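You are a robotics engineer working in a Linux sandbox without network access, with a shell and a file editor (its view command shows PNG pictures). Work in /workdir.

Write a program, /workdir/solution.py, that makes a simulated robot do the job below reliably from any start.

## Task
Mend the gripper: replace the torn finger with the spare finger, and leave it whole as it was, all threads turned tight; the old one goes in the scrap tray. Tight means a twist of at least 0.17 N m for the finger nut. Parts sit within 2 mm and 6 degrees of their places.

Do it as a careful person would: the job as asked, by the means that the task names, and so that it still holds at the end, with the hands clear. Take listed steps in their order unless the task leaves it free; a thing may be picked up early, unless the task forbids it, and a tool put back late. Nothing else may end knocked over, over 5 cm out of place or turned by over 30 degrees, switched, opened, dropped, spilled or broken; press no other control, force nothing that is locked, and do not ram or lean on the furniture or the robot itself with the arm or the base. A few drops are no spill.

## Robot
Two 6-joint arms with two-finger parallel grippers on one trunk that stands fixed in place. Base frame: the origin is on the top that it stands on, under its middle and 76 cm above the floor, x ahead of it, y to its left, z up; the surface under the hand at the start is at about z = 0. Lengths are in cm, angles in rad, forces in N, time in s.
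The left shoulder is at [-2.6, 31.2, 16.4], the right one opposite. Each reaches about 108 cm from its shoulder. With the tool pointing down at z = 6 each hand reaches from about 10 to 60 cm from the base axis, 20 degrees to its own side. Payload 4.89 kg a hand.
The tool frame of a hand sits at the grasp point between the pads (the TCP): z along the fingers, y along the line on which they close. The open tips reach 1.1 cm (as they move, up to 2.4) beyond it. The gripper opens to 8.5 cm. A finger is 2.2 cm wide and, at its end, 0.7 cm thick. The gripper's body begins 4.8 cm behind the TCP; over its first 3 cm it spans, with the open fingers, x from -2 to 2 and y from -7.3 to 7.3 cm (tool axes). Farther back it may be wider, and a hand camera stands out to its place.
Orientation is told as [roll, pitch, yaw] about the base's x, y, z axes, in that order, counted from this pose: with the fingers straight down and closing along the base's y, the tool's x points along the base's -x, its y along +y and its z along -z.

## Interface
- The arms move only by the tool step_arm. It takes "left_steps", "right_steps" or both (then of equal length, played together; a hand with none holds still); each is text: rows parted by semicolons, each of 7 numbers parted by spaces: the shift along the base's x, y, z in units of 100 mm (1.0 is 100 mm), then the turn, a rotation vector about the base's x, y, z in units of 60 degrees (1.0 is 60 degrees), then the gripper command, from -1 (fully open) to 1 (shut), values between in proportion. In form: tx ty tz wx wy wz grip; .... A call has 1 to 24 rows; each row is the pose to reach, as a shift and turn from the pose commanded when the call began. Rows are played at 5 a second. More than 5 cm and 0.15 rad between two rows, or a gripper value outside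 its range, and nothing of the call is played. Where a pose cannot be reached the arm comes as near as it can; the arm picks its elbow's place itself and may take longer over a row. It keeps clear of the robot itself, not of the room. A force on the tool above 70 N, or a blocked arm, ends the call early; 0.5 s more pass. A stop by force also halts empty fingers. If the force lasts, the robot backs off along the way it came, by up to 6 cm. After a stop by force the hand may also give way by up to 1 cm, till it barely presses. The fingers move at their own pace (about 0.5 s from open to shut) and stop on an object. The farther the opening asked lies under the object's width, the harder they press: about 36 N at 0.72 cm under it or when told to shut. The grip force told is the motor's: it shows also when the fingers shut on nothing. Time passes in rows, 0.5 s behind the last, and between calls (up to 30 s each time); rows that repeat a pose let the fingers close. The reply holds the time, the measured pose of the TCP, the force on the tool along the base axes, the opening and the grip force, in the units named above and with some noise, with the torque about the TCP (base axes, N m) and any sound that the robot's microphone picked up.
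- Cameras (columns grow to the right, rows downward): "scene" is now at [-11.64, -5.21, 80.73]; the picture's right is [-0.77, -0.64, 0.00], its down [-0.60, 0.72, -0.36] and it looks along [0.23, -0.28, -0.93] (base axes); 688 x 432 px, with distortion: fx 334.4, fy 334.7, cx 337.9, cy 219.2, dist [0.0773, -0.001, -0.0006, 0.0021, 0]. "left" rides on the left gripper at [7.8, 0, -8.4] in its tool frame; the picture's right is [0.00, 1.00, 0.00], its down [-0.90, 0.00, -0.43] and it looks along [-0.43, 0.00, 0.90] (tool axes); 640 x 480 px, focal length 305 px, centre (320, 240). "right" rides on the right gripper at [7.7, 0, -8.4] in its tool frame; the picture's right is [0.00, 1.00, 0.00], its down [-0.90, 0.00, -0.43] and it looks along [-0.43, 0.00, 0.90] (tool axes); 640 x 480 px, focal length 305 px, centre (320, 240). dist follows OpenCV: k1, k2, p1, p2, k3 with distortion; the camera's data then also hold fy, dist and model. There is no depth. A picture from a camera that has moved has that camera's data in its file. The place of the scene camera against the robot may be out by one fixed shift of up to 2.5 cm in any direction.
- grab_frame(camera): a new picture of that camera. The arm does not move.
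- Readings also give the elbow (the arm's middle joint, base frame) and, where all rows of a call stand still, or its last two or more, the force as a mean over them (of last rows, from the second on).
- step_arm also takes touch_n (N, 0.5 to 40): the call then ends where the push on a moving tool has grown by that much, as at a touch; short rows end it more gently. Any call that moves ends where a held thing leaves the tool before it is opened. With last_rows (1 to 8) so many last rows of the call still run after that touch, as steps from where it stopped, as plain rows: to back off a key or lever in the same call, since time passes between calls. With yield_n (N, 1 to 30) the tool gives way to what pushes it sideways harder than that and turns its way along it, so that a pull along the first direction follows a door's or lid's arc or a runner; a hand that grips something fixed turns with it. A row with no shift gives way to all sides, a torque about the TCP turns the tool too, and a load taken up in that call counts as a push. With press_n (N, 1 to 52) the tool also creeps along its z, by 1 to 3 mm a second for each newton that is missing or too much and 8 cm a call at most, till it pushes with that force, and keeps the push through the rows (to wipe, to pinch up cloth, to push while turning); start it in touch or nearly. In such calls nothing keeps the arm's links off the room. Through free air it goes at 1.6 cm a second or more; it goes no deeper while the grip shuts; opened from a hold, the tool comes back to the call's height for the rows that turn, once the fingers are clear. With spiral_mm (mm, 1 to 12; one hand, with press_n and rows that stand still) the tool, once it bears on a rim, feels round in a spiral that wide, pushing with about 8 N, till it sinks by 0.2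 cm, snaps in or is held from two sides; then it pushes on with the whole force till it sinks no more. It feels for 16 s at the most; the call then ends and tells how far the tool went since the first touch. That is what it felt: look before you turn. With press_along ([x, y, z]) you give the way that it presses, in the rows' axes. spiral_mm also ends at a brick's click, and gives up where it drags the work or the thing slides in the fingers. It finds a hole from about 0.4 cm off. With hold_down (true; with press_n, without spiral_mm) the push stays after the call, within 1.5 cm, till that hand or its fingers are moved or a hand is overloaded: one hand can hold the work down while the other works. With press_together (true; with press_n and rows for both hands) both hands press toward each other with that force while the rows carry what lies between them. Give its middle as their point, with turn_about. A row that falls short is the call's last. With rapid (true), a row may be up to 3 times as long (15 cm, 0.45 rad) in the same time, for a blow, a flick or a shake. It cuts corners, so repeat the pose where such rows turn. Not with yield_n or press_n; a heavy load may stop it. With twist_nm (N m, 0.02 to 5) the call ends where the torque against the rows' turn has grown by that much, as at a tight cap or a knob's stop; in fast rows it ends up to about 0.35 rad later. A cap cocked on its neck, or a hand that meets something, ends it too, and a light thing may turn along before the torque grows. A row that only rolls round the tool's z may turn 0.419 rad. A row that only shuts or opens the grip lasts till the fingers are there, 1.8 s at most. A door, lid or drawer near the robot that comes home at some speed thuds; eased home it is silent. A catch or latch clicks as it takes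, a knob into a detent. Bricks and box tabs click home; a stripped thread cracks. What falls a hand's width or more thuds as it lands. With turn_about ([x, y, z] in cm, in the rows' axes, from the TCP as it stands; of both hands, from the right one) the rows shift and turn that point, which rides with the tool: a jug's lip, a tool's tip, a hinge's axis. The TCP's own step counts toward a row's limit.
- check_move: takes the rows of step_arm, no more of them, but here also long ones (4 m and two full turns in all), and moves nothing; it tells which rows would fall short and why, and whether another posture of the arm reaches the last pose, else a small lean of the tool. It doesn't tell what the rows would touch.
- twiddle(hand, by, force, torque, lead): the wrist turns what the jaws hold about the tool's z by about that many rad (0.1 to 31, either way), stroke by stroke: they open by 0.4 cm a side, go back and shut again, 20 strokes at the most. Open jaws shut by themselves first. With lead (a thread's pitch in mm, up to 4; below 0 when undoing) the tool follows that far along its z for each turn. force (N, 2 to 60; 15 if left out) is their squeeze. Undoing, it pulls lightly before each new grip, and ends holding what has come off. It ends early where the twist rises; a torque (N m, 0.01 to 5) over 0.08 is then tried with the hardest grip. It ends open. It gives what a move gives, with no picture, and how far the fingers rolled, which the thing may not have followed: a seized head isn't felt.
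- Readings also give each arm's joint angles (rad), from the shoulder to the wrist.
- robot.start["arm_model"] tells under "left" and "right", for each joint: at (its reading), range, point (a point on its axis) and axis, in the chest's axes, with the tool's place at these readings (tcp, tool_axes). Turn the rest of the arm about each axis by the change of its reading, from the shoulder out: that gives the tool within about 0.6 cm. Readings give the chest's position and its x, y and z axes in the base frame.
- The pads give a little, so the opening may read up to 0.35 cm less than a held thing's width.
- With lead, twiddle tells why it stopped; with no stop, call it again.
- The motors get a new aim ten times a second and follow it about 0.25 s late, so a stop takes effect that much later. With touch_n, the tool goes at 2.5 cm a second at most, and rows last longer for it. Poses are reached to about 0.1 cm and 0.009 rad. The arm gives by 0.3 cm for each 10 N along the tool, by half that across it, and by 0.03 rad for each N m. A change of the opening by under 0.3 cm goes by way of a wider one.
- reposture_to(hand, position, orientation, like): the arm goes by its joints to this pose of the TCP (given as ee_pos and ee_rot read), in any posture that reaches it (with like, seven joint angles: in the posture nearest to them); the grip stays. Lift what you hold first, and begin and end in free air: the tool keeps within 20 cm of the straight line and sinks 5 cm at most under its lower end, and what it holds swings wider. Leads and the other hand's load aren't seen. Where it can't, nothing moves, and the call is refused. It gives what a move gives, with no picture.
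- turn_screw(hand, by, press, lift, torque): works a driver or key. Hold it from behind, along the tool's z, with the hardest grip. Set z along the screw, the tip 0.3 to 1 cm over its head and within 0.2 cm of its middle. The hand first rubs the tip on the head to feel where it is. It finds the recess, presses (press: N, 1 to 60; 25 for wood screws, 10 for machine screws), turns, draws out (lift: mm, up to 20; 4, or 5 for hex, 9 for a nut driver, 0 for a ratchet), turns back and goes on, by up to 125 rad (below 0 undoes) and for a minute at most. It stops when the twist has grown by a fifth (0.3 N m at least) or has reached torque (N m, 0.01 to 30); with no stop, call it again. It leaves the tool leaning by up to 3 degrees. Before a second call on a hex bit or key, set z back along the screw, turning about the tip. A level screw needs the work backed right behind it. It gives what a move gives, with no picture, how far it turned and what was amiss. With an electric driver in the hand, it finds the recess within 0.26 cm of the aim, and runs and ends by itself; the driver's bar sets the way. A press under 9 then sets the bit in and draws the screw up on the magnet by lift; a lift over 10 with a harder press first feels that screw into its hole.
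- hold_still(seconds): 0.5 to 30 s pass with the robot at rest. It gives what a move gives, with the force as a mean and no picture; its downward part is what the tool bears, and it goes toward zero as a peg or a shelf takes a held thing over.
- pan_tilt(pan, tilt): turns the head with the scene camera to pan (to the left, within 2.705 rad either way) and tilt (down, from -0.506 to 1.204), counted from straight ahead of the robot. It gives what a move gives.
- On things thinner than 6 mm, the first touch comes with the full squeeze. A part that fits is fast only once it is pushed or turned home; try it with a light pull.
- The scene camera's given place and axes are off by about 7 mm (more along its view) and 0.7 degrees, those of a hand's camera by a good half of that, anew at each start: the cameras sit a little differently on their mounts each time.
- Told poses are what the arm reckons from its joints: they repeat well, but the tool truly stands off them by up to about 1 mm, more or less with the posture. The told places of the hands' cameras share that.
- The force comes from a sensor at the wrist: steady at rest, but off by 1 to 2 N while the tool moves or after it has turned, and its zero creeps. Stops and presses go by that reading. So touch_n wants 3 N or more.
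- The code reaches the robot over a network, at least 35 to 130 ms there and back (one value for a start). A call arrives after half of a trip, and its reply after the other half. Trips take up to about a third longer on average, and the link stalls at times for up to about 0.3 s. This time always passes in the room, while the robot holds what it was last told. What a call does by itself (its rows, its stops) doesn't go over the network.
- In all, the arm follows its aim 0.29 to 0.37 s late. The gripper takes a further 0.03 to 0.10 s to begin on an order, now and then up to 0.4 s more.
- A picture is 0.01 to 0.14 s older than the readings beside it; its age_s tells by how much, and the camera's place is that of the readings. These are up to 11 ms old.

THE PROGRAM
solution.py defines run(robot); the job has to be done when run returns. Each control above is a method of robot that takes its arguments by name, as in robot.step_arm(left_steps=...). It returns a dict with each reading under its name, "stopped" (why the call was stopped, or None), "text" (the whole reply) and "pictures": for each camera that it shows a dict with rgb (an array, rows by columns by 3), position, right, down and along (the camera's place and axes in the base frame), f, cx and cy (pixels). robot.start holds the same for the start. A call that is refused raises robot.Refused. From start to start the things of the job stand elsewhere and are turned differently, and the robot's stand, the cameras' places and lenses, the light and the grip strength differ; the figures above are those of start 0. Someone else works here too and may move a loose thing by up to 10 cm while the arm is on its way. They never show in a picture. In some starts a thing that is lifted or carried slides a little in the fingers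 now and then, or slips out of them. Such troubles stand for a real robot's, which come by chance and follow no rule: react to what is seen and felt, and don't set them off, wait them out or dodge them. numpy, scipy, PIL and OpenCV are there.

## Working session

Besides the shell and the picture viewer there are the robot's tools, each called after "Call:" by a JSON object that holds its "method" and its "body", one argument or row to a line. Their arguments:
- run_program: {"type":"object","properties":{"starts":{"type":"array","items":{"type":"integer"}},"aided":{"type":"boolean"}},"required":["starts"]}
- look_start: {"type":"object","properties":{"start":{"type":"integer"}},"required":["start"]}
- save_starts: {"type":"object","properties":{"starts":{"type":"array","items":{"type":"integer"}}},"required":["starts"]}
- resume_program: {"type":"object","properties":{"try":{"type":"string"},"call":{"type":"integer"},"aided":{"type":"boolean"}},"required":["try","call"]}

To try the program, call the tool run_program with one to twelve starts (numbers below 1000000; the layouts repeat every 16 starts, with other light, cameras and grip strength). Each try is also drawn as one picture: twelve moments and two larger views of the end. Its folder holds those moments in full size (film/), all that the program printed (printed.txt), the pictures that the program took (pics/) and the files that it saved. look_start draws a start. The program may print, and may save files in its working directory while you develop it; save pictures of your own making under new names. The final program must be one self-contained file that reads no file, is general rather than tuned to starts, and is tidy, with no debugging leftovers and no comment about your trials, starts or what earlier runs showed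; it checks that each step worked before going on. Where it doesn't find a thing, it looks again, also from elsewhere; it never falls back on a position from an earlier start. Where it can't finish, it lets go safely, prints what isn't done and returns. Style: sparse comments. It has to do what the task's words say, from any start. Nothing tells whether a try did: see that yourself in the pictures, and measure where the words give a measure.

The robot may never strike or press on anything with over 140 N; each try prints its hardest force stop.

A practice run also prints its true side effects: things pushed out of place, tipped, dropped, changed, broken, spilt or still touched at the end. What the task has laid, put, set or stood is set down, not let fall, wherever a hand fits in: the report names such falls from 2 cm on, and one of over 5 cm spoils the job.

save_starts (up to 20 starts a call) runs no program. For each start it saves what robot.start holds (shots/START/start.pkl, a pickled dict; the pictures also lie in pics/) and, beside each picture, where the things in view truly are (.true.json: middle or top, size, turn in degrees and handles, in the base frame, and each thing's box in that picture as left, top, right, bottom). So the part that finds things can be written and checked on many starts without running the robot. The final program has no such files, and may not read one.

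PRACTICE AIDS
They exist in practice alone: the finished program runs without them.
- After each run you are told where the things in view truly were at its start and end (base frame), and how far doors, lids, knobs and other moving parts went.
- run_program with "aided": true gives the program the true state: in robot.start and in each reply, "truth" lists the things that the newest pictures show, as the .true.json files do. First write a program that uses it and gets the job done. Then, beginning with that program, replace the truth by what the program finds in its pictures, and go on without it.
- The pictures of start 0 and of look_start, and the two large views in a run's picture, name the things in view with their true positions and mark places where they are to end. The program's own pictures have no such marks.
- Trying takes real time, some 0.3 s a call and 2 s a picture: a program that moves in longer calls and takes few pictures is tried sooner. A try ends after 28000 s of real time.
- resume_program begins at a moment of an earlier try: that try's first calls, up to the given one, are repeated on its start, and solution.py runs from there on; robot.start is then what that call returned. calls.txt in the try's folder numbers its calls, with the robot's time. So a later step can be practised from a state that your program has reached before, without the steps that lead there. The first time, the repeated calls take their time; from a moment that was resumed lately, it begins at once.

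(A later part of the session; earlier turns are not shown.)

```bash
cd /workdir && cat dev/p1_vision.py
```

```text
"""Replace the torn finger of a bench-mounted gripper with the spare one.

Lengths are in cm. Poses are 4x4 matrices in the base frame unless named otherwise.
"""
from contextlib import suppress
from functools import cached_property, lru_cache
from itertools import chain, combinations, islice, product

import cv2
import numpy as np
from scipy.ndimage import distance_transform_edt, label, map_coordinates
from scipy.spatial.transform import Rotation

EX, EY, EZ = np.eye(3)
TOOL_DOWN = np.diag([-1.0, 1.0, -1.0])
METAL, HOLE, CREASE, ORANGE, BLUE, RED, RUBBER = range(7)
UPRIGHT = (0, 0, 1)


class Failure(Exception):
    pass


class Blocked(Failure):
    pass


class Missed(Blocked):
    pass


class Slipped(Failure):
    pass


# ---------------------------------------------------------------- geometry

def unit(v):
    v = np.asarray(v, float)
    return v / (np.linalg.norm(v, axis=-1, keepdims=True) + 1e-12)


def turn(w):
    return Rotation.from_rotvec(w).as_matrix()


def rotvec(R):
    return Rotation.from_matrix(R).as_rotvec()


def swing(a, b):
    """Shortest rotation that takes the direction a to b."""
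    axis = np.cross(a, b)
    return turn(unit(axis) * np.arctan2(np.linalg.norm(axis), a @ b))


def pose(p=(0, 0, 0), R=np.eye(3)):
    T = np.eye(4)
    T[:3, :3], T[:3, 3] = R, p
    return T


def inv(T):
    return pose(-T[:3, :3].T @ T[:3, 3], T[:3, :3].T)


def apply(T, X):
    return np.asarray(X, float) @ T[:3, :3].T + T[:3, 3]


def shifted(T, d):
    return pose(T[:3, 3] + d, T[:3, :3])


def turned(T, R, about):
    return pose(about + R @ (T[:3, 3] - about), R @ T[:3, :3])


def lean(T):
    """Angle between the z axis of a pose and straight up."""
    return np.arccos(np.clip(T[2, 2], -1, 1))


def best_first(scored):
    return sorted(scored, key=lambda item: -item[0])


def ramp(x, low, high):
    return np.clip((x - low) / (high - low), 0, 1)


class Boxes:
    def __init__(self, *corners):
        c = np.array(corners, float).reshape(-1, 2, 3)
        self.lo, self.hi = c.min(1), c.max(1)

    def hide(self, eye, X, grow=0.0):
        d = (X - eye)[:, None]
        d = np.where(np.abs(d) < 1e-9, 1e-9, d)
        a, b = (self.lo - grow - eye) / d, (self.hi + grow - eye) / d
        near, far = np.minimum(a, b).max(2), np.maximum(a, b).min(2)
        return ((near < far) & (near < 1) & (far > 0)).any(1)

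    def distance(self, X):
        q = np.maximum(self.lo - X[:, None], X[:, None] - self.hi)
        return (np.linalg.norm(np.maximum(q, 0), axis=2) + np.minimum(q.max(2), 0)).min(1)

    @cached_property
    def skin(self):
        points = []
        for lo, hi in zip(self.lo, self.hi):
            step = 0.7 if (hi - lo).max() < 5 else 1.4
            axes = [np.linspace(a, b, int((b - a) / step) + 2) for a, b in zip(lo, hi)]
            X = np.array(list(product(*axes)))
            points.append(X[((X == lo) | (X == hi)).any(1)])
        return np.vstack(points)


class Pegs:
    """Upright cylinders on the z axis, each given as radius, bottom, top."""

    def __init__(self, *pegs):
        self.r, self.z0, self.z1 = np.array(pegs, float).T

    def hide(self, eye, X, grow=0.0):
        d = X - eye
        a, b = (d[:, :2] ** 2).sum(1)[:, None] + 1e-12, (d[:, :2] @ eye[:2])[:, None]
        root = np.sqrt(np.maximum(b * b - a * (eye[:2] @ eye[:2] - (self.r + grow) ** 2), 0))
        dz = np.where(np.abs(d[:, 2:]) < 1e-9, 1e-9, d[:, 2:])
        u, v = (self.z0 - grow - eye[2]) / dz, (self.z1 + grow - eye[2]) / dz
        near = np.maximum((-b - root) / a, np.minimum(u, v))
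        far = np.minimum((-b + root) / a, np.maximum(u, v))
        return ((near < far) & (near < 1) & (far > 0)).any(1)

    def distance(self, X):
        q = np.stack([np.hypot(X[:, :1], X[:, 1:2]) - self.r,
                      np.maximum(self.z0 - X[:, 2:], X[:, 2:] - self.z1)], 2)
        return (np.linalg.norm(np.maximum(q, 0), axis=2) + np.minimum(q.max(2), 0)).min(1)

    @cached_property
    def skin(self):
        return np.array([(r * np.cos(a), r * np.sin(a), z) for r, z0, z1 in zip(self.r, self.z0, self.z1)
                         for z in (z0, z1) for a in np.arange(24) * np.pi / 12])


# ---------------------------------------------------------------- shapes
# An edge sample is a row: point, the normals of the two faces that meet there, their two colours.
# A face sample is a row: point, normal, colour.

def edge_line(a, b, n1, n2, colours, count):
    s = (np.arange(count)[:, None] + 1) / (count + 1)
    return np.hstack([np.array(a) * (1 - s) + np.array(b) * s, np.tile(np.r_[n1, n2, colours], (count, 1))])


def edge_ring(x, radius, z, up, colour, count):
    a = np.arange(count) * 2 * np.pi / count
    out = np.c_[np.cos(a), np.sin(a), 0 * a]
    return np.hstack([radius * out + [x, 0, z], np.tile(up * EZ, (count, 1)),
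                      -out if colour == HOLE else out, np.full((count, 2), colour)])


def face_grid(xs, ys, zs, normal, colour):
    return np.array([np.r_[p, normal, colour] for p in product(xs, ys, zs)])


def tool_tip(gap):
    return np.sqrt(5.75 ** 2 - (gap / 2 - 0.57) ** 2) - 3.3


@lru_cache(None)
def jaws(gap):
    """The robot's own fingers in the tool frame."""
    h, tip = gap / 2, tool_tip(gap)
    boxes = []
    for s in (1, -1):
        boxes += [((-1.1, s * h, tip - 3.75), (1.1, s * (h + 0.75), tip)),
                  ((-0.9, s * (h + 0.7), tip - 3.75), (0.9, s * (h + 1.5), tip - 1.0))]
        for k in range(4):
            z0, z1 = np.interp([k, k + 1], [0, 4], [tip - 3.7, -7.8])
            inner = np.interp(k + 1, [1, 4], [h + 0.1, 0.7])
            outer = np.interp(k + 1, [0, 1.6, 4], [h + 2.0, h + 3.4, 7.0])
            boxes.append(((-1.9, s * inner, z0), (1.9, s * outer, z1)))
    return Boxes(*boxes, ((-2, -4, -7.8), (2, 4, -4.8)))


WRIST = Boxes(((-3.8, -4.2, -26), (3.8, 4.2, -7.8)), ((3.8, -2.6, -12.5), (10.2, 2.6, -7.2)))


class Shape:
    """up_ways are the directions that can point up at rest; let go with `brink` up, it falls onto another side."""
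    solid, brink = None, None
    up_ways = (UPRIGHT,)
    yaws = 48

    @cached_property
    def middle(self):
        return (self.solid.skin.min(0) + self.solid.skin.max(0)) / 2

    def resting(self, way, yaw, xy):
        """Pose on the bench, a given way up, with its middle over xy."""
        up = unit(way)
        R = turn(yaw * EZ) @ (swing(up, EZ) if up[2] > -0.999 else TOOL_DOWN)
        return pose(np.r_[xy - (R @ self.middle)[:2], -(self.solid.skin @ R[2]).min()], R)

    def edges(self, eye):
        return self.fixed_edges


class Finger(Shape):
    """Origin under the stud hole, x toward the toe of the foot, z up the blade."""
    TOE, PIN, BACK, HEEL, FRONT = 0.9, -2.2, -3.7, -4.7, -5.04
    HALF, FOOT, PAD, TOP = 0.9, 0.8, 2.0, 4.85
    colour = ORANGE
    solid = Boxes(((TOE, -HALF, 0), (HEEL, HALF, FOOT)), ((BACK, -HALF, 0), (HEEL, HALF, TOP)),
                  ((BACK, -HALF, PAD), (FRONT, HALF, TOP)))
    up_ways = (UPRIGHT, (0, 1, 0), (0, -1, 0), (0.99, 0, 0.16), (-0.66, 0, -0.75))
    brink = (-0.71, 0, 0.71)
    leaning_ways = tuple(turn(2.4 * k * EZ) @ (np.sqrt(1 - z * z), 0, z)
                         for k, z in enumerate(np.linspace(-0.98, 0.98, 70)))
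    # Grips: point, closing axis, width.
    grips = (((-4.3, 0, 3.7), EY, 1.8), ((-4.36, 0, 3.7), EX, 1.33), ((-2.6, 0, 0.4), EY, 1.8),
             ((-4.2, 0, 0.5), EY, 1.8), ((-0.6, 0, 0.4), EY, 1.8), ((-1.4, 0, 0.4), EZ, 0.8))

    def __init__(self, name, worn):
        self.name, self.worn = name, worn
        toe, back, heel, front = self.TOE, self.BACK, self.HEEL, self.FRONT
        w, foot, pad, top = self.HALF, self.FOOT, self.PAD, self.TOP
        metal, cap, rubber = (METAL, METAL), (ORANGE, METAL), (ORANGE, ORANGE)
        E = [edge_line((toe, -w, foot), (toe, w, foot), EZ, EX, metal, 9),
             edge_line((toe, -w, 0), (toe, w, 0), -EZ, EX, metal, 4),
             edge_line((heel, -w, 0), (heel, w, 0), -EZ, -EX, metal, 4),
             edge_line((back, -w, foot), (back, w, foot), EZ, EX, (CREASE, CREASE), 9),
             edge_line((back - 0.01, -w, top - 0.06), (back - 0.01, w, top - 0.06), EZ, EX, cap, 18),
             edge_line((front, -w, top), (front, w, top), EZ, -EX, rubber, 5),
             edge_line((front, -w, pad), (front, w, pad), -EX, -EZ, rubber, 6)]
        F = [face_grid((-4.7, -4.35, -4), (-0.5, 0, 0.5), [top], EZ, ORANGE),
             face_grid([front], (-0.5, 0, 0.5), (2.5, 3.4, 4.3), -EX, ORANGE)]
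        for s in (1, -1):
            y, side = s * w, s * EY
            E += [edge_line((toe, y, foot), (back, y, foot), EZ, side, metal, 12),
                  edge_line((toe, y, 0), (heel, y, 0), -EZ, side, metal, 12),
                  edge_line((back, y, foot), (back, y, top), EX, side, metal, 9),
                  edge_line((heel, y, 0), (heel, y, pad), -EX, side, metal, 4),
                  edge_line((toe, y, 0), (toe, y, foot), EX, side, metal, 2),
                  edge_line((back, y, top), (front, y, top), EZ, side, cap, 5),
                  edge_line((front, y, pad), (front, y, top), -EX, side, rubber, 8)]
            F.append(face_grid([(front + heel) / 2], [y], (2.5, 3.1, 3.7, 4.3), side, ORANGE))
        for x, r in ((0, 0.375), (self.PIN, 0.31)):
            E += [edge_ring(x, r, foot, 1, HOLE, 12), edge_ring(x, r, 0, -1, HOLE, 12)]
        self.fixed_edges, self.faces = np.vstack(E), np.vstack(F)


class Nut(Shape):
    """Origin in the middle of the shank's end, z toward the knurled head."""
    HEAD, SHANK, NECK, TOP = 1.145, 0.69, 2.2, 3.2
    name, colour, worn, yaws = "nut", BLUE, False, 24
    solid = Pegs((HEAD, NECK, TOP), (SHANK, 0, NECK))
    up_ways = (UPRIGHT, (0.98, 0, 0.2), (0, 0, -1))
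    brink = (0.98, 0, -0.2)
    leaning_ways = tuple((np.sin(a), 0, np.cos(a)) for a in np.linspace(0, np.pi, 10))
    grips = tuple(((0, 0, z), turn(a * EZ) @ EY, width) for z, width in ((2.7, 2.29), (0.9, 1.38))
                  for a in np.arange(8) * np.pi / 8) + (((0, 0, TOP / 2), EZ, TOP),)

    def __init__(self):
        self.fixed_edges = np.vstack([edge_ring(0, self.HEAD, self.TOP, 1, BLUE, 48),
                                      edge_ring(0, self.HEAD, self.NECK, -1, BLUE, 32),
                                      edge_ring(0, self.SHANK, 0.05, -1, BLUE, 32)])
        F = [face_grid((-0.6, 0, 0.6), (-0.6, 0, 0.6), [self.TOP], EZ, BLUE)]
        for n in (EX, EY, -EX, -EY):
            F += [np.r_[r * n + z * EZ, n, BLUE] for r, z in ((self.HEAD, 2.7), (self.SHANK, 0.5), (self.SHANK, 1.4))]
            F.append(np.r_[0.9 * n + self.NECK * EZ, -EZ, BLUE])
        self.faces = np.vstack(F)

    def edges(self, eye):
        E = [self.fixed_edges]
        for (r, z0, z1), s in product(((self.HEAD, self.NECK, self.TOP), (self.SHANK, 0, self.NECK)), (1, -1)):
            w = np.arctan2(eye[1], eye[0]) + s * np.arccos(r / max(np.hypot(eye[0], eye[1]), r))
            out, fore = np.array([np.cos(w), np.sin(w), 0]), s * np.array([np.sin(w), -np.cos(w), 0])
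            a, b = r * out + z0 * EZ, r * out + z1 * EZ
            E.append(edge_line(a, b, unit(out + fore), unit(out - fore), (BLUE, BLUE), 5))
        return np.vstack(E)


class Tray(Shape):
    FLOOR, RIM = 0.4, 2.8
    name, colour, worn = "scrap tray", RED, False
    solid = Boxes(((-6, -5, 0), (6, 5, FLOOR - 0.3)), ((5.5, -5, 0), (6, 5, RIM)), ((-5.5, -5, 0), (-6, 5, RIM)),
                  ((-6, 4.5, 0), (6, 5, RIM)), ((-6, -4.5, 0), (6, -5, RIM)))
    fixed_edges = np.vstack([edge_line(c - along, c + along, EZ, unit(c * (1, 1, 0)), (RED, RED), 14)
                             for c, along in ((RIM * EZ + 6.05 * EX, 4.3 * EY), (RIM * EZ - 6.05 * EX, 4.3 * EY),
                                              (RIM * EZ + 5.05 * EY, 5.3 * EX), (RIM * EZ - 5.05 * EY, 5.3 * EX))])
    faces = face_grid((-4, -2, 0, 2, 4), (-3, -1, 1, 3), [FLOOR], EZ, RED)


NUT, TRAY = Nut(), Tray()
SPARE, TORN = Finger("spare finger", False), Finger("torn finger", True)
STUD = 0.8      # how far the stud stands above a finger's foot
ENGAGE = 0.6    # how far the nut travels on its thread
SEAT = 6.6      # height of the carriages that the fingers stand on
MAST = Pegs((5.5, 0, 80)), np.eye(4)


def gripper_body(half_span):
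    """The gripper under repair without its fingers: origin on the bench under its middle, x along its stroke."""
    return Boxes(((-6.3, -4.1, 0), (6.3, 4.1, 0.7)), ((-half_span - 1.1, -2.4, 0), (half_span + 1.1, 2.4, SEAT - 0.8)),
                 ((-half_span - 1.1, -1.2, 0), (half_span + 1.1, 1.2, SEAT - 0.02)))


# ---------------------------------------------------------------- vision

class View:
    """A picture with the told pose of its camera and what stands in the way."""

    def __init__(self, picture, screens=()):
        self.rgb = np.asarray(picture["rgb"], np.float32)[..., :3]
        axes = np.array([picture["right"], picture["down"], picture["along"]], float).T
        self.told = pose(picture["position"], Rotation.from_matrix(axes).as_matrix())
        self.f = np.array([picture["f"], picture.get("fy", picture["f"])], float)
        self.centre = np.array([picture["cx"], picture["cy"]], float)
        self.k1 = picture["dist"][0] if "dist" in picture else 0.0
        self.screens = list(screens)
        self.offset, self.tool, self.trust_steel = np.eye(4), None, False

    @property
    def camera(self):
        return self.told @ self.offset

    def project(self, X):
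        c = apply(inv(self.camera), X)
        xy = c[..., :2] / np.maximum(c[..., 2:], 0.1)
        return self.centre + self.f * xy * (1 + self.k1 * (xy ** 2).sum(-1, keepdims=True))

    def on_plane(self, uv, z):
        xy = (np.asarray(uv) - self.centre) / self.f
        ray = self.camera[:3, :3] @ np.r_[xy / (1 + self.k1 * (xy @ xy)), 1]
        return self.camera[:3, 3] + ray * (z - self.camera[2, 3]) / min(ray[2], -0.05)

    def shows(self, X, grow=-0.03):
        uv = self.project(X)
        seen = ((uv > 5) & (uv < np.array(self.rgb.shape[1::-1]) - 6)).all(1)
        for solid, T in self.screens:
            seen &= ~solid.hide(apply(inv(T), self.camera[:3, 3]), apply(inv(T), X), grow)
        return seen

    @cached_property
    def maps(self):
        """Log brightness without the red, in which steel stands out, and per colour how surely a pixel has it."""
        r, g, b = np.moveaxis(cv2.GaussianBlur(self.rgb, (0, 0), 0.8), 2, 0)
        glare = ramp(np.maximum(r, b), 232, 252)    # a clipped channel makes a colour look paler
        warm, hue = (r - b) / (r + 20) + 0.12 * glare, (g - b) / np.maximum(r - b, 1)
        return {METAL: np.log((g + b) / 2 + 12),
                ORANGE: ramp(warm, 0.38, 0.5) * ramp(hue, 0.1, 0.2) * ramp(hue - 0.12 * glare, 0.75, 0.62),
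                RUBBER: ramp(warm, 0.26, 0.34),
                BLUE: ramp((b - np.maximum(r, g)) / (b + 20) + 0.05 * glare, 0.18, 0.27),
                RED: ramp((r - np.maximum(g, b)) / (r + 20), 0.26, 0.38) * ramp(hue, 0.27, 0.17)}

    def read(self, colour, uv):
< truncated lines 358-398 >
        areas = label(self.bare.reshape(self.COUNT, -1))[0]
        top = np.isin(areas, areas.ravel()[self.near & self.bare])
        return distance_transform_edt(np.pad(top, 1))[1:-1, 1:-1].ravel() * self.CELL

    def bare_under(self, X):
        i, j = np.clip(np.rint((X - self.cells[0])[:, :2] / self.CELL).astype(int), 0, self.COUNT - 1).T
        return self.bare[i * self.COUNT + j]


class Outline:
    """The edges of a shape that a view should show, with the colour on their inner side."""

    def __init__(self, view, shape, T):
        eye = apply(inv(T), view.camera[:3, 3])
        E = shape.edges(eye)
        sight = unit(eye - E[:, :3])
        f1, f2 = (E[:, 3:6] * sight).sum(1), (E[:, 6:9] * sight).sum(1)
        up1, up2 = E[:, 3:6] @ T[2, :3], E[:, 6:9] @ T[2, :3]
        both, hole = np.minimum(f1, f2) > 0.03, E[:, 9] == HOLE
        first = np.where(both, (E[:, 9] != E[:, 10]) | (up1 > up2), f1 > f2) | hole
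        colour = np.where(first, E[:, 9], E[:, 10]).astype(int)
        keep = np.where(first, f1, f2) > np.where(hole, 0.5, 0.06)
        keep &= ~(both & (E[:, 9] == E[:, 10]) & (colour >= ORANGE))
        keep &= (both | (colour != CREASE)) & ~shape.solid.hide(eye, E[:, :3], -0.07)
        if shape.colour != ORANGE:
            keep &= ~shape.solid.hide(eye, E[:, :3] - 20 * sight, -0.04)
        keep[keep] = view.shows(apply(T, E[keep, :3]))
        E, first = E[keep], first[keep, None]
        self.points, self.colour = E[:, :3], colour[keep]
        # Steel shines only where it faces up.
        self.bright = (self.colour == METAL) & (np.where(first[:, 0], up1[keep], up2[keep]) > 0.6)
        self.sure = self.bright | (self.colour != METAL) | view.trust_steel
        self.uv = view.project(apply(T, self.points))
        along = unit(view.project(apply(T, self.points + 0.01 * np.cross(E[:, 3:6], E[:, 6:9]))) - self.uv)
        face, other = np.where(first, E[:, 3:6], E[:, 6:9]), np.where(first, E[:, 6:9], E[:, 3:6])
        outward = other - face * (face * other).sum(1, keepdims=True)
        away = view.project(apply(T, self.points + 0.01 * outward)) - self.uv
        self.normal = along[:, ::-1] * (1, -1)
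        self.normal *= np.where((self.normal * away).sum(1, keepdims=True) < 0, -1, 1)

    def match(self, view, reach):
        """Offsets in pixels to the nearest strong edges, and which of them were found."""
        s = np.arange(-reach - 1.5, reach + 1.6, 0.5)
        n = self.normal[:, None, None]
        Q = self.uv[:, None, None] + s[:, None, None] * n + np.array([[-1], [0], [1]]) * n[..., ::-1] * (1, -1)
        C = np.stack([map_coordinates(view.rgb[..., c], [Q[..., 1], Q[..., 0]], order=1, mode="nearest").mean(2)
                      for c in range(3)], 2)
        drop, s = C[:, :-4] - C[:, 4:], s[2:-2]
        raw, weight = np.abs(drop.mean(2)), np.tile(np.exp(-0.5 * (s / reach) ** 2), (len(drop), 1))
        for colour, mix in ((ORANGE, (1, 0, -1)), (BLUE, (-1, 0, 1)), (RED, (1, -1, 0))):
            rows = self.colour == colour
            if rows.any():
                raw[rows] = drop[rows] @ mix
                inside, outside = view.read(colour, Q[rows, :-4, 1]), view.read(colour, Q[rows, 4:, 1] + n[rows, 0])
                weight[rows] *= 0.1 + inside * (1 - 0.8 * outside)
        peak = (raw[:, 1:-1] >= raw[:, :-2]) & (raw[:, 1:-1] >= raw[:, 2:])
        i, rows = np.argmax((raw * weight)[:, 1:-1] * peak, 1) + 1, np.arange(len(raw))
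        # A hole's chamfer may be bright or dark; its outer edge is the first one met.
        outer = peak & (raw[:, 1:-1] > np.maximum(10, 0.25 * raw.max(1, keepdims=True)))
        i = np.where((self.colour == HOLE) & outer.any(1), outer.argmax(1) + 1, i)
        a, b, c = raw[rows, i - 1], raw[rows, i], raw[rows, i + 1]
        return s[i] + 0.25 * (a - c) / (a - 2 * b + c - 1e-6), peak[rows, i - 1] & (b > 8)


def likeness(view, shape, T, shifts=np.zeros((1, 3))):
    """How well the picture agrees with the shape at T, from 0 to 1, for each of some small shifts."""
    line = Outline(view, shape, T)
    eye, F = apply(inv(T), view.camera[:3, 3]), shape.faces
    F = F[((F[:, 3:6] * unit(eye - F[:, :3])).sum(1) > 0.3) & ~shape.solid.hide(eye, F[:, :3], -0.04)]
    F = F[view.shows(apply(T, F[:, :3]))]
    uv = view.project(apply(T, line.points) + shifts[:, None])
    inner, outer = uv - 1.8 * line.normal, uv + 1.8 * line.normal

    def contrast(colour, rows):
        return view.read(colour, inner[:, rows]) - view.read(colour, outer[:, rows])

    fill = view.read(shape.colour, view.project(apply(T, F[:, :3]) + shifts[:, None]))
    rim = contrast(shape.colour, line.colour == shape.colour)
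    if shape.colour == ORANGE:
        steel = np.clip(contrast(METAL, line.bright) / 0.35, -1, 1)
        steel -= view.read(ORANGE, (uv - 3 * line.normal)[:, line.bright])
        cues = zip((fill, rim, steel), (4, 12, 24), (0.1, 0.15, 0.75) if shape.worn else (0.25, 0.25, 0.5))
    else:
        cues = zip((fill, rim), (4, 24), (0.3, 0.7))
    # A cue counts in full only with enough samples in sight.
    score, weight = 0, 0
    for values, enough, worth in cues:
        score += worth * values.sum(1) / max(values.shape[1], enough)
        weight += worth * min(values.shape[1] / enough, 1)
    return score / max(weight, 0.75 if shape is SPARE else 1)


def fit(views, things, reaches=(6, 3, 2, 1.5), calibrate=False):
    """Least-squares fit of outlines to edges. Each thing is (shape, pose, spread of 3 shifts and 3 turns).

    Blur makes outlines look wider, so their bloom is fitted too; with calibrate, also the camera's
    offset from its told pose. Returns the poses and the share of edges that agree.
    """
    poses = [T for _, T, _ in things]
    mount_spread = [0.5] * 3 + [0.01] * 3 if calibrate else [1e-6] * 6
    spread = np.concatenate([s for _, _, s in things] + [[0.2, 0.1], mount_spread])
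    gone = np.zeros(len(spread))
    gone[-6:] = np.r_[views[0].offset[:3, 3], rotvec(views[0].offset[:3, :3])] * calibrate
    share = 0.0
    for reach in reaches:
        pairs = []
        for view, (k, (shape, _, _)) in product(views, enumerate(things)):
            line = Outline(view, shape, poses[k])
            if len(line.points):
                pairs.append((view, k, line, *line.match(view, reach)))
        counted = sum(line.sure.sum() for _, _, line, _, _ in pairs)
        if not counted:
            return poses, 0.0
        for scale in (max(reach / 2, 0.6), max(reach / 4, 0.5), max(reach / 6, 0.5)):
            A, rhs, agree = np.diag(spread ** -2.0), -gone / spread ** 2, 0
            for view, k, line, off, found in pairs:
                X, n = apply(poses[k], line.points), line.normal
                c = apply(inv(view.camera), X)
                grad = np.c_[n, -(n * c[:, :2]).sum(1) / c[:, 2]] * view.f[0] / c[:, 2:]
                world = grad @ view.camera[:3, :3].T
                J = np.zeros((len(X), len(spread)))
                J[:, 6 * k:6 * k + 6] = np.c_[world, np.cross(X - apply(poses[k], things[k][0].middle), world)]
                J[:, -8:] = np.c_[line.colour == METAL, line.colour >= ORANGE, -grad, -np.cross(c, grad)]
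                miss = off + ((line.uv - view.project(X)) * n).sum(1) - J[:, -8:-6] @ gone[-8:-6]
                w = found * np.where(line.sure, 1, 0.3) / (1 + (miss / scale) ** 2) / (2 * scale) ** 2
                A, rhs = A + J.T @ (J * w[:, None]), rhs + J.T @ (w * miss)
                agree += (line.sure & found & (np.abs(miss) < 1)).sum()
            step = np.linalg.solve(A, rhs)
            gone, share = gone + step, agree / counted
            for k, (shape, _, _) in enumerate(things):
                d = step[6 * k:6 * k + 6]
                poses[k] = shifted(turned(poses[k], turn(d[3:]), apply(poses[k], shape.middle)), d[:3])
            if calibrate:
                offset = views[0].offset @ pose(step[-6:-3], turn(step[-3:]))
                for view in views:
                    view.offset = offset
    return poses, share


FLAT = (2, 2, 0.1, 0.005, 0.005, 0.4)
LEANING = (2, 2, 0.4, 0.3, 0.3, 0.4)
FREE = (1, 1, 1, 0.3, 0.3, 0.3)
LEVEL = (0.001, 0.001, 0.001)
FAINT, HINT, SURE, CERTAIN = 0.4, 0.55, 0.68, 0.8    # grades of likeness


def spot_tray(view):
    """Poses at which the picture seems to show the tray, best first, each with its likeness."""
    found = []
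    for contour in cv2.findContours(np.uint8(view.maps[RED] > 0.5), cv2.RETR_EXTERNAL, cv2.CHAIN_APPROX_SIMPLE)[0]:
        if cv2.contourArea(contour) > 400:
            rim = np.float32([view.on_plane(uv, TRAY.RIM)[:2] for uv in cv2.convexHull(contour)[:, 0]])
            xy, size, angle = cv2.minAreaRect(rim)
            if 5 < min(size) < 15 and max(size) < 19:
                whole = min(size) > 9.5 and max(size) > 11.5
                for yaw in np.radians([angle, angle + 90]):
                    guess = TRAY.resting(UPRIGHT, yaw, np.array(xy))
                    (T,), share = fit([view], [(TRAY, guess, FLAT)], (14, 8, 4, 2, 1.5))
                    found.append((0.3 * likeness(view, TRAY, T)[0] + 0.7 * share ** 2 if whole else HINT, T))
    return best_first(found)


def spot_part(view, shape, near=None):
    """Poses on the bench at which the picture seems to show a part, best first, each with its likeness.

    Near a given point the part may also lean on something, any way up.
    """
    leaning = near is not None
    seeds = [(uv, True) for uv in view.blobs(view.maps[shape.colour] > 0.5, 2.5, 0.2, 14)]
    if shape is not NUT and not leaning:
        light = view.maps[METAL]
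        ground = cv2.medianBlur(np.uint8(light * 40), 71) / 40
        seeds += [(uv, False) for uv in view.blobs((light > ground + 0.3) & (view.maps[ORANGE] < 0.5), 1, 1.5, 22)]
    grid = np.array([(x, y, 0) for x, y in product(np.linspace(-0.6, 0.6, 5), repeat=2)])
    found = []
    for (uv, coloured), way in product(seeds, shape.leaning_ways if leaning else shape.up_ways):
        point = view.on_plane(uv, 2.5)
        far = np.linalg.norm(point - near) > 8 if leaning else np.linalg.norm(point - view.camera[:3, 3]) > 55
        if far or not view.shows(point[None])[0]:
            continue
        steel = (-3.7, 0, 2.8) if way[0] > 0.9 else (-1.9, 0, 0.9)
        anchor = shape.middle if shape is NUT else (-4.6, 0, 4.2) if coloured else steel
        best = (-1, None)
        for yaw in np.arange(1 if shape is NUT and abs(way[2]) > 0.99 else shape.yaws) * 2 * np.pi / shape.yaws:
            T = shape.resting(way, yaw, np.zeros(2))
            at = apply(T, anchor)
            T = shifted(T, view.on_plane(uv, at[2]) - at)
            scores = likeness(view, shape, T, grid)
            if scores.max() > best[0]:
                best = scores.max(), shifted(T, grid[scores.argmax()])
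        found.append(best)
    spread = LEANING if leaning else FLAT
    return best_first(refit([view], shape, T, spread) for score, T in best_first(found)[:25] if score > 0.3)


def refit(views, shape, T, spread=FLAT):
    """Fit a part near a guess; returns its likeness in the two best views, and its pose."""
    if shape is NUT and abs(T[2, 2]) > 0.99:
        spread = np.r_[spread[:5], 0.001]
    (T,), share = fit(views, [(shape, T, spread)])
    return 0.6 * np.mean(sorted(likeness(view, shape, T)[0] for view in views)[-2:]) + 0.4 * share, T


def spot_nut_pair(view):
    """Two upright nuts at one height, as they stand on the gripper; each one's size tells its distance."""
    nuts = []
    mask = (view.maps[BLUE] > 0.5).astype(np.uint8)
    count, labels = cv2.connectedComponents(mask)
    inside = cv2.distanceTransform(mask, cv2.DIST_L2, 5)
    for k in range(1, count):
        depth_map = np.where(labels == k, inside, 0)
        radius = depth_map.max()
        if 5 < radius < 40:
            uv = np.array(np.unravel_index(depth_map.argmax(), mask.shape)[::-1])
            head = apply(view.camera, np.r_[(uv - view.centre) / view.f, 1] * view.f[0] * NUT.HEAD / radius)
            (T,), share = fit([view], [(NUT, pose(head - 2.8 * EZ), (5, 5, 5, 0.002, 0.002, 0.002))], (6, 4, 3, 2, 1.5))
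            if share > 0.6 and likeness(view, NUT, T)[0] > 0.6:
                nuts.append(T)
    for a, b in combinations(nuts, 2):
        d = a[:3, 3] - b[:3, 3]
        if abs(d[2]) < 2.5 and 9 < np.hypot(d[0], d[1]) < 16 and a[2, 3] > 3:
            return [a, b]
    return None


def spot_in_hand(view, shape, guess, search):
    """Merit and pose in the tool frame of a held part, which can only slide and pivot between the pads.

    With search, the guess itself is kept unless another pose fits clearly better.
    """
    told, screens = view.told, view.screens
    view.told, view.screens = inv(view.tool) @ told, [(screens[0][0], np.eye(4))]
    view.trust_steel = abs(guess[1, 1]) < 0.5    # seen from its side, a finger shows little else

    def refine(H, spread=(0.5, 0.03, 0.5, 0.004, 0.2, 0.004), reaches=(4, 3, 2, 1.5, 1.5)):
        (H,), share = fit([view], [(shape, H, spread)], reaches)
        return share + (0.8 if shape is NUT else 0.2) * likeness(view, shape, H)[0], H

    best = refine(guess)
    if search:
        starts = []
        grids = [np.array(list(product(np.arange(-0.9, 1, 0.1), [0], z + np.arange(5) * 0.12)))
                 for z in (-0.8, -0.2, 0.4, 1)]
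        for pitch, grid in product(np.radians(np.arange(-42, 43, 3)), grids):
            H = turned(guess, turn(pitch * EY), 0.7 * EZ)
            line = Outline(view, shape, H)
            uv = view.project(apply(H, line.points) + grid[:, None])
            steps = np.abs(view.read(METAL, uv - 1.5 * line.normal) - view.read(METAL, uv + 1.5 * line.normal))
            scores = ramp(steps, 0, 0.25).sum(1) / max(len(line.points), 60) + 0.4 * likeness(view, shape, H, grid)
            starts.append((scores.max(), shifted(H, grid[scores.argmax()])))
        other = best_first(refine(H) for _, H in best_first(starts)[:30])[0]
        best = other if other[0] > best[0] + 0.06 else best
        merit = refine(guess, [1e-4] * 6, (2, 1.5))[0]
        # Depth is seen poorly, so only a shift that shows in the picture counts.
        now, before = (view.project(apply(H, shape.solid.skin)) for H in (best[1], guess))
        if merit > best[0] - 0.15 or np.linalg.norm(now - before, axis=1).mean() < 1.5:
            best = merit, guess
    view.told, view.screens, view.trust_steel = told, screens, False
    return best


def rubber_left(view, T):
    """Share of the middle of a finger's cap and pad that is still covered with rubber; None if neither is in sight."""
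    eye, across = apply(inv(T), view.camera[:3, 3]), (-0.3, 0, 0.3)
    F = np.vstack([face_grid((-4.6, -4.35, -4.1), across, [Finger.TOP], EZ, RUBBER),
                   face_grid([Finger.FRONT], across, (3.0, 3.5, 4.0), -EX, RUBBER)])
    X = apply(T, F[(F[:, 3:6] * unit(eye - F[:, :3])).sum(1) > 0.3, :3])
    X = X[view.shows(X)]
    return view.read(RUBBER, view.project(X)).mean() if len(X) > 4 else None
```

View /tmp/s422.png

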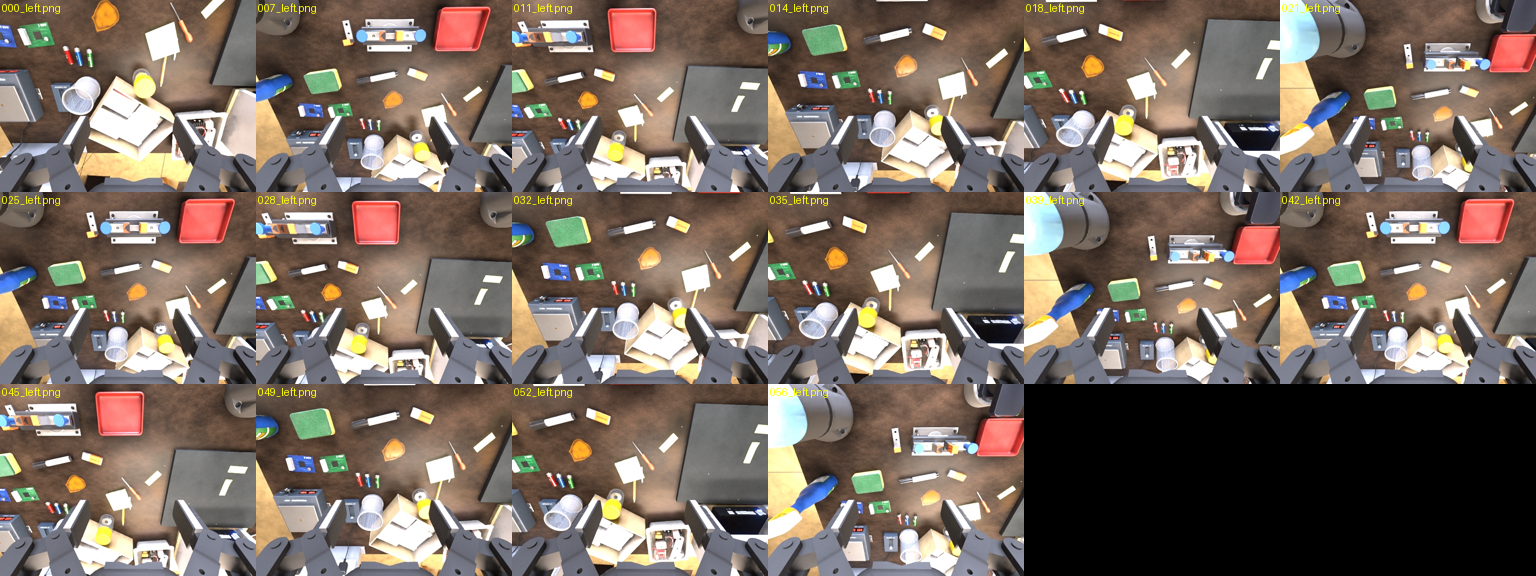

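```bash
cd /workdir && sed -n 355,400p dev/p1_vision.py; python3 - <<'E'
from PIL import Image
import numpy as np
a=Image.open('runs/031_start422/pics/007_left.png').convert('RGB')
b=Image.open('runs/031_start422/pics/025_left.png').convert('RGB')
c=Image.open('runs/031_start422/pics/021_left.png').convert('RGB')
S=Image.new('RGB',(1500,3*390))
S.paste(a.crop((190,10,590,140)).resize((1200,390),Image.LANCZOS),(0,0))
S.paste(b.crop((190,10,590,140)).resize((1200,390),Image.LANCZOS),(0,390))
S.paste(c.crop((240,70,640,200)).resize((1200,390),Image.LANCZOS),(0,780))
S.crop((0,0,1200,1170)).save('/tmp/c422.png')
A=np.array(a)
print('nut',A[86:91,262:268].reshape(-1,3).mean(0),A[86:91,408:414].reshape(-1,3).mean(0))
print('spare cap',A[94:100,231:237].reshape(-1,3).mean(0))
print('tray',A[70:80,510:520].reshape(-1,3).mean(0))
print('bench',A[150:160,450:460].reshape(-1,3).mean(0))
E
```

```text
                RED: ramp((r - np.maximum(g, b)) / (r + 20), 0.26, 0.38) * ramp(hue, 0.27, 0.17)}

    def read(self, colour, uv):
        image = self.maps[colour]
        ij = np.clip(np.rint(uv).astype(int), 0, np.array(image.shape[::-1]) - 1)
        return image[ij[..., 1], ij[..., 0]]

    def blobs(self, mask, z, small, large):
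        """Centres of the patches in a mask whose area at height z lies between two bounds."""
        _, _, stats, centres = cv2.connectedComponentsWithStats(mask.astype(np.uint8))
        found = []
        for stat, uv in zip(stats[1:], centres[1:]):
            if stat[4] >= 8:
                depth = apply(inv(self.camera), self.on_plane(uv, z))[2]
                if small < stat[4] * (depth / self.f[0]) ** 2 < large:
                    found.append(uv)
        return found


class Bench:
    """Which cells of the bench round a point were bare when last seen."""
    CELL, COUNT = 0.5, 121

    def __init__(self, centre):
        axis = (np.arange(self.COUNT) - self.COUNT // 2) * self.CELL
        self.cells = np.array([(centre[0] + x, centre[1] + y, 0) for x, y in product(axis, axis)])
        self.near = np.linalg.norm(self.cells[:, :2] - centre[:2], axis=1) < 10
        self.bare = np.zeros(len(self.cells), bool)

    def note(self, view):
        shade = np.log(cv2.GaussianBlur(view.rgb, (0, 0), 1.5) + 25)
        slope = np.hypot(cv2.Sobel(shade, -1, 1, 0), cv2.Sobel(shade, -1, 0, 1)).max(2) / 8
        seen = view.shows(self.cells, 0.7) & (unit(view.camera[:3, 3] - self.cells)[:, 2] > 0.65)
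        if seen.sum() < 200:
            return
        j, i = np.rint(view.project(self.cells[seen])).astype(int).T
        tint = shade - np.median(shade[i, j], 0)
        busy = np.uint8((slope > 0.035) | (np.ptp(tint, axis=2) > 0.35) | (np.abs(tint.mean(2)) > 0.9))
        _, patch, stats, _ = cv2.connectedComponentsWithStats(busy)
        busy = cv2.dilate(busy * (stats[patch, 4] > 80), np.ones((5, 5), np.uint8))
        self.bare[seen] = busy[i, j] == 0

    def room(self):
        """For each cell, the distance to the nearest one that is not known to be bare."""
        areas = label(self.bare.reshape(self.COUNT, -1))[0]
        top = np.isin(areas, areas.ravel()[self.near & self.bare])
nut [127.53333333 202.46666667 254.96666667] [139.76666667 209.         254.46666667]
spare cap [235.94444444 220.19444444 195.61111111]
tray [254.62 118.56 111.63]
bench [118.74  99.52  87.1 ]
```

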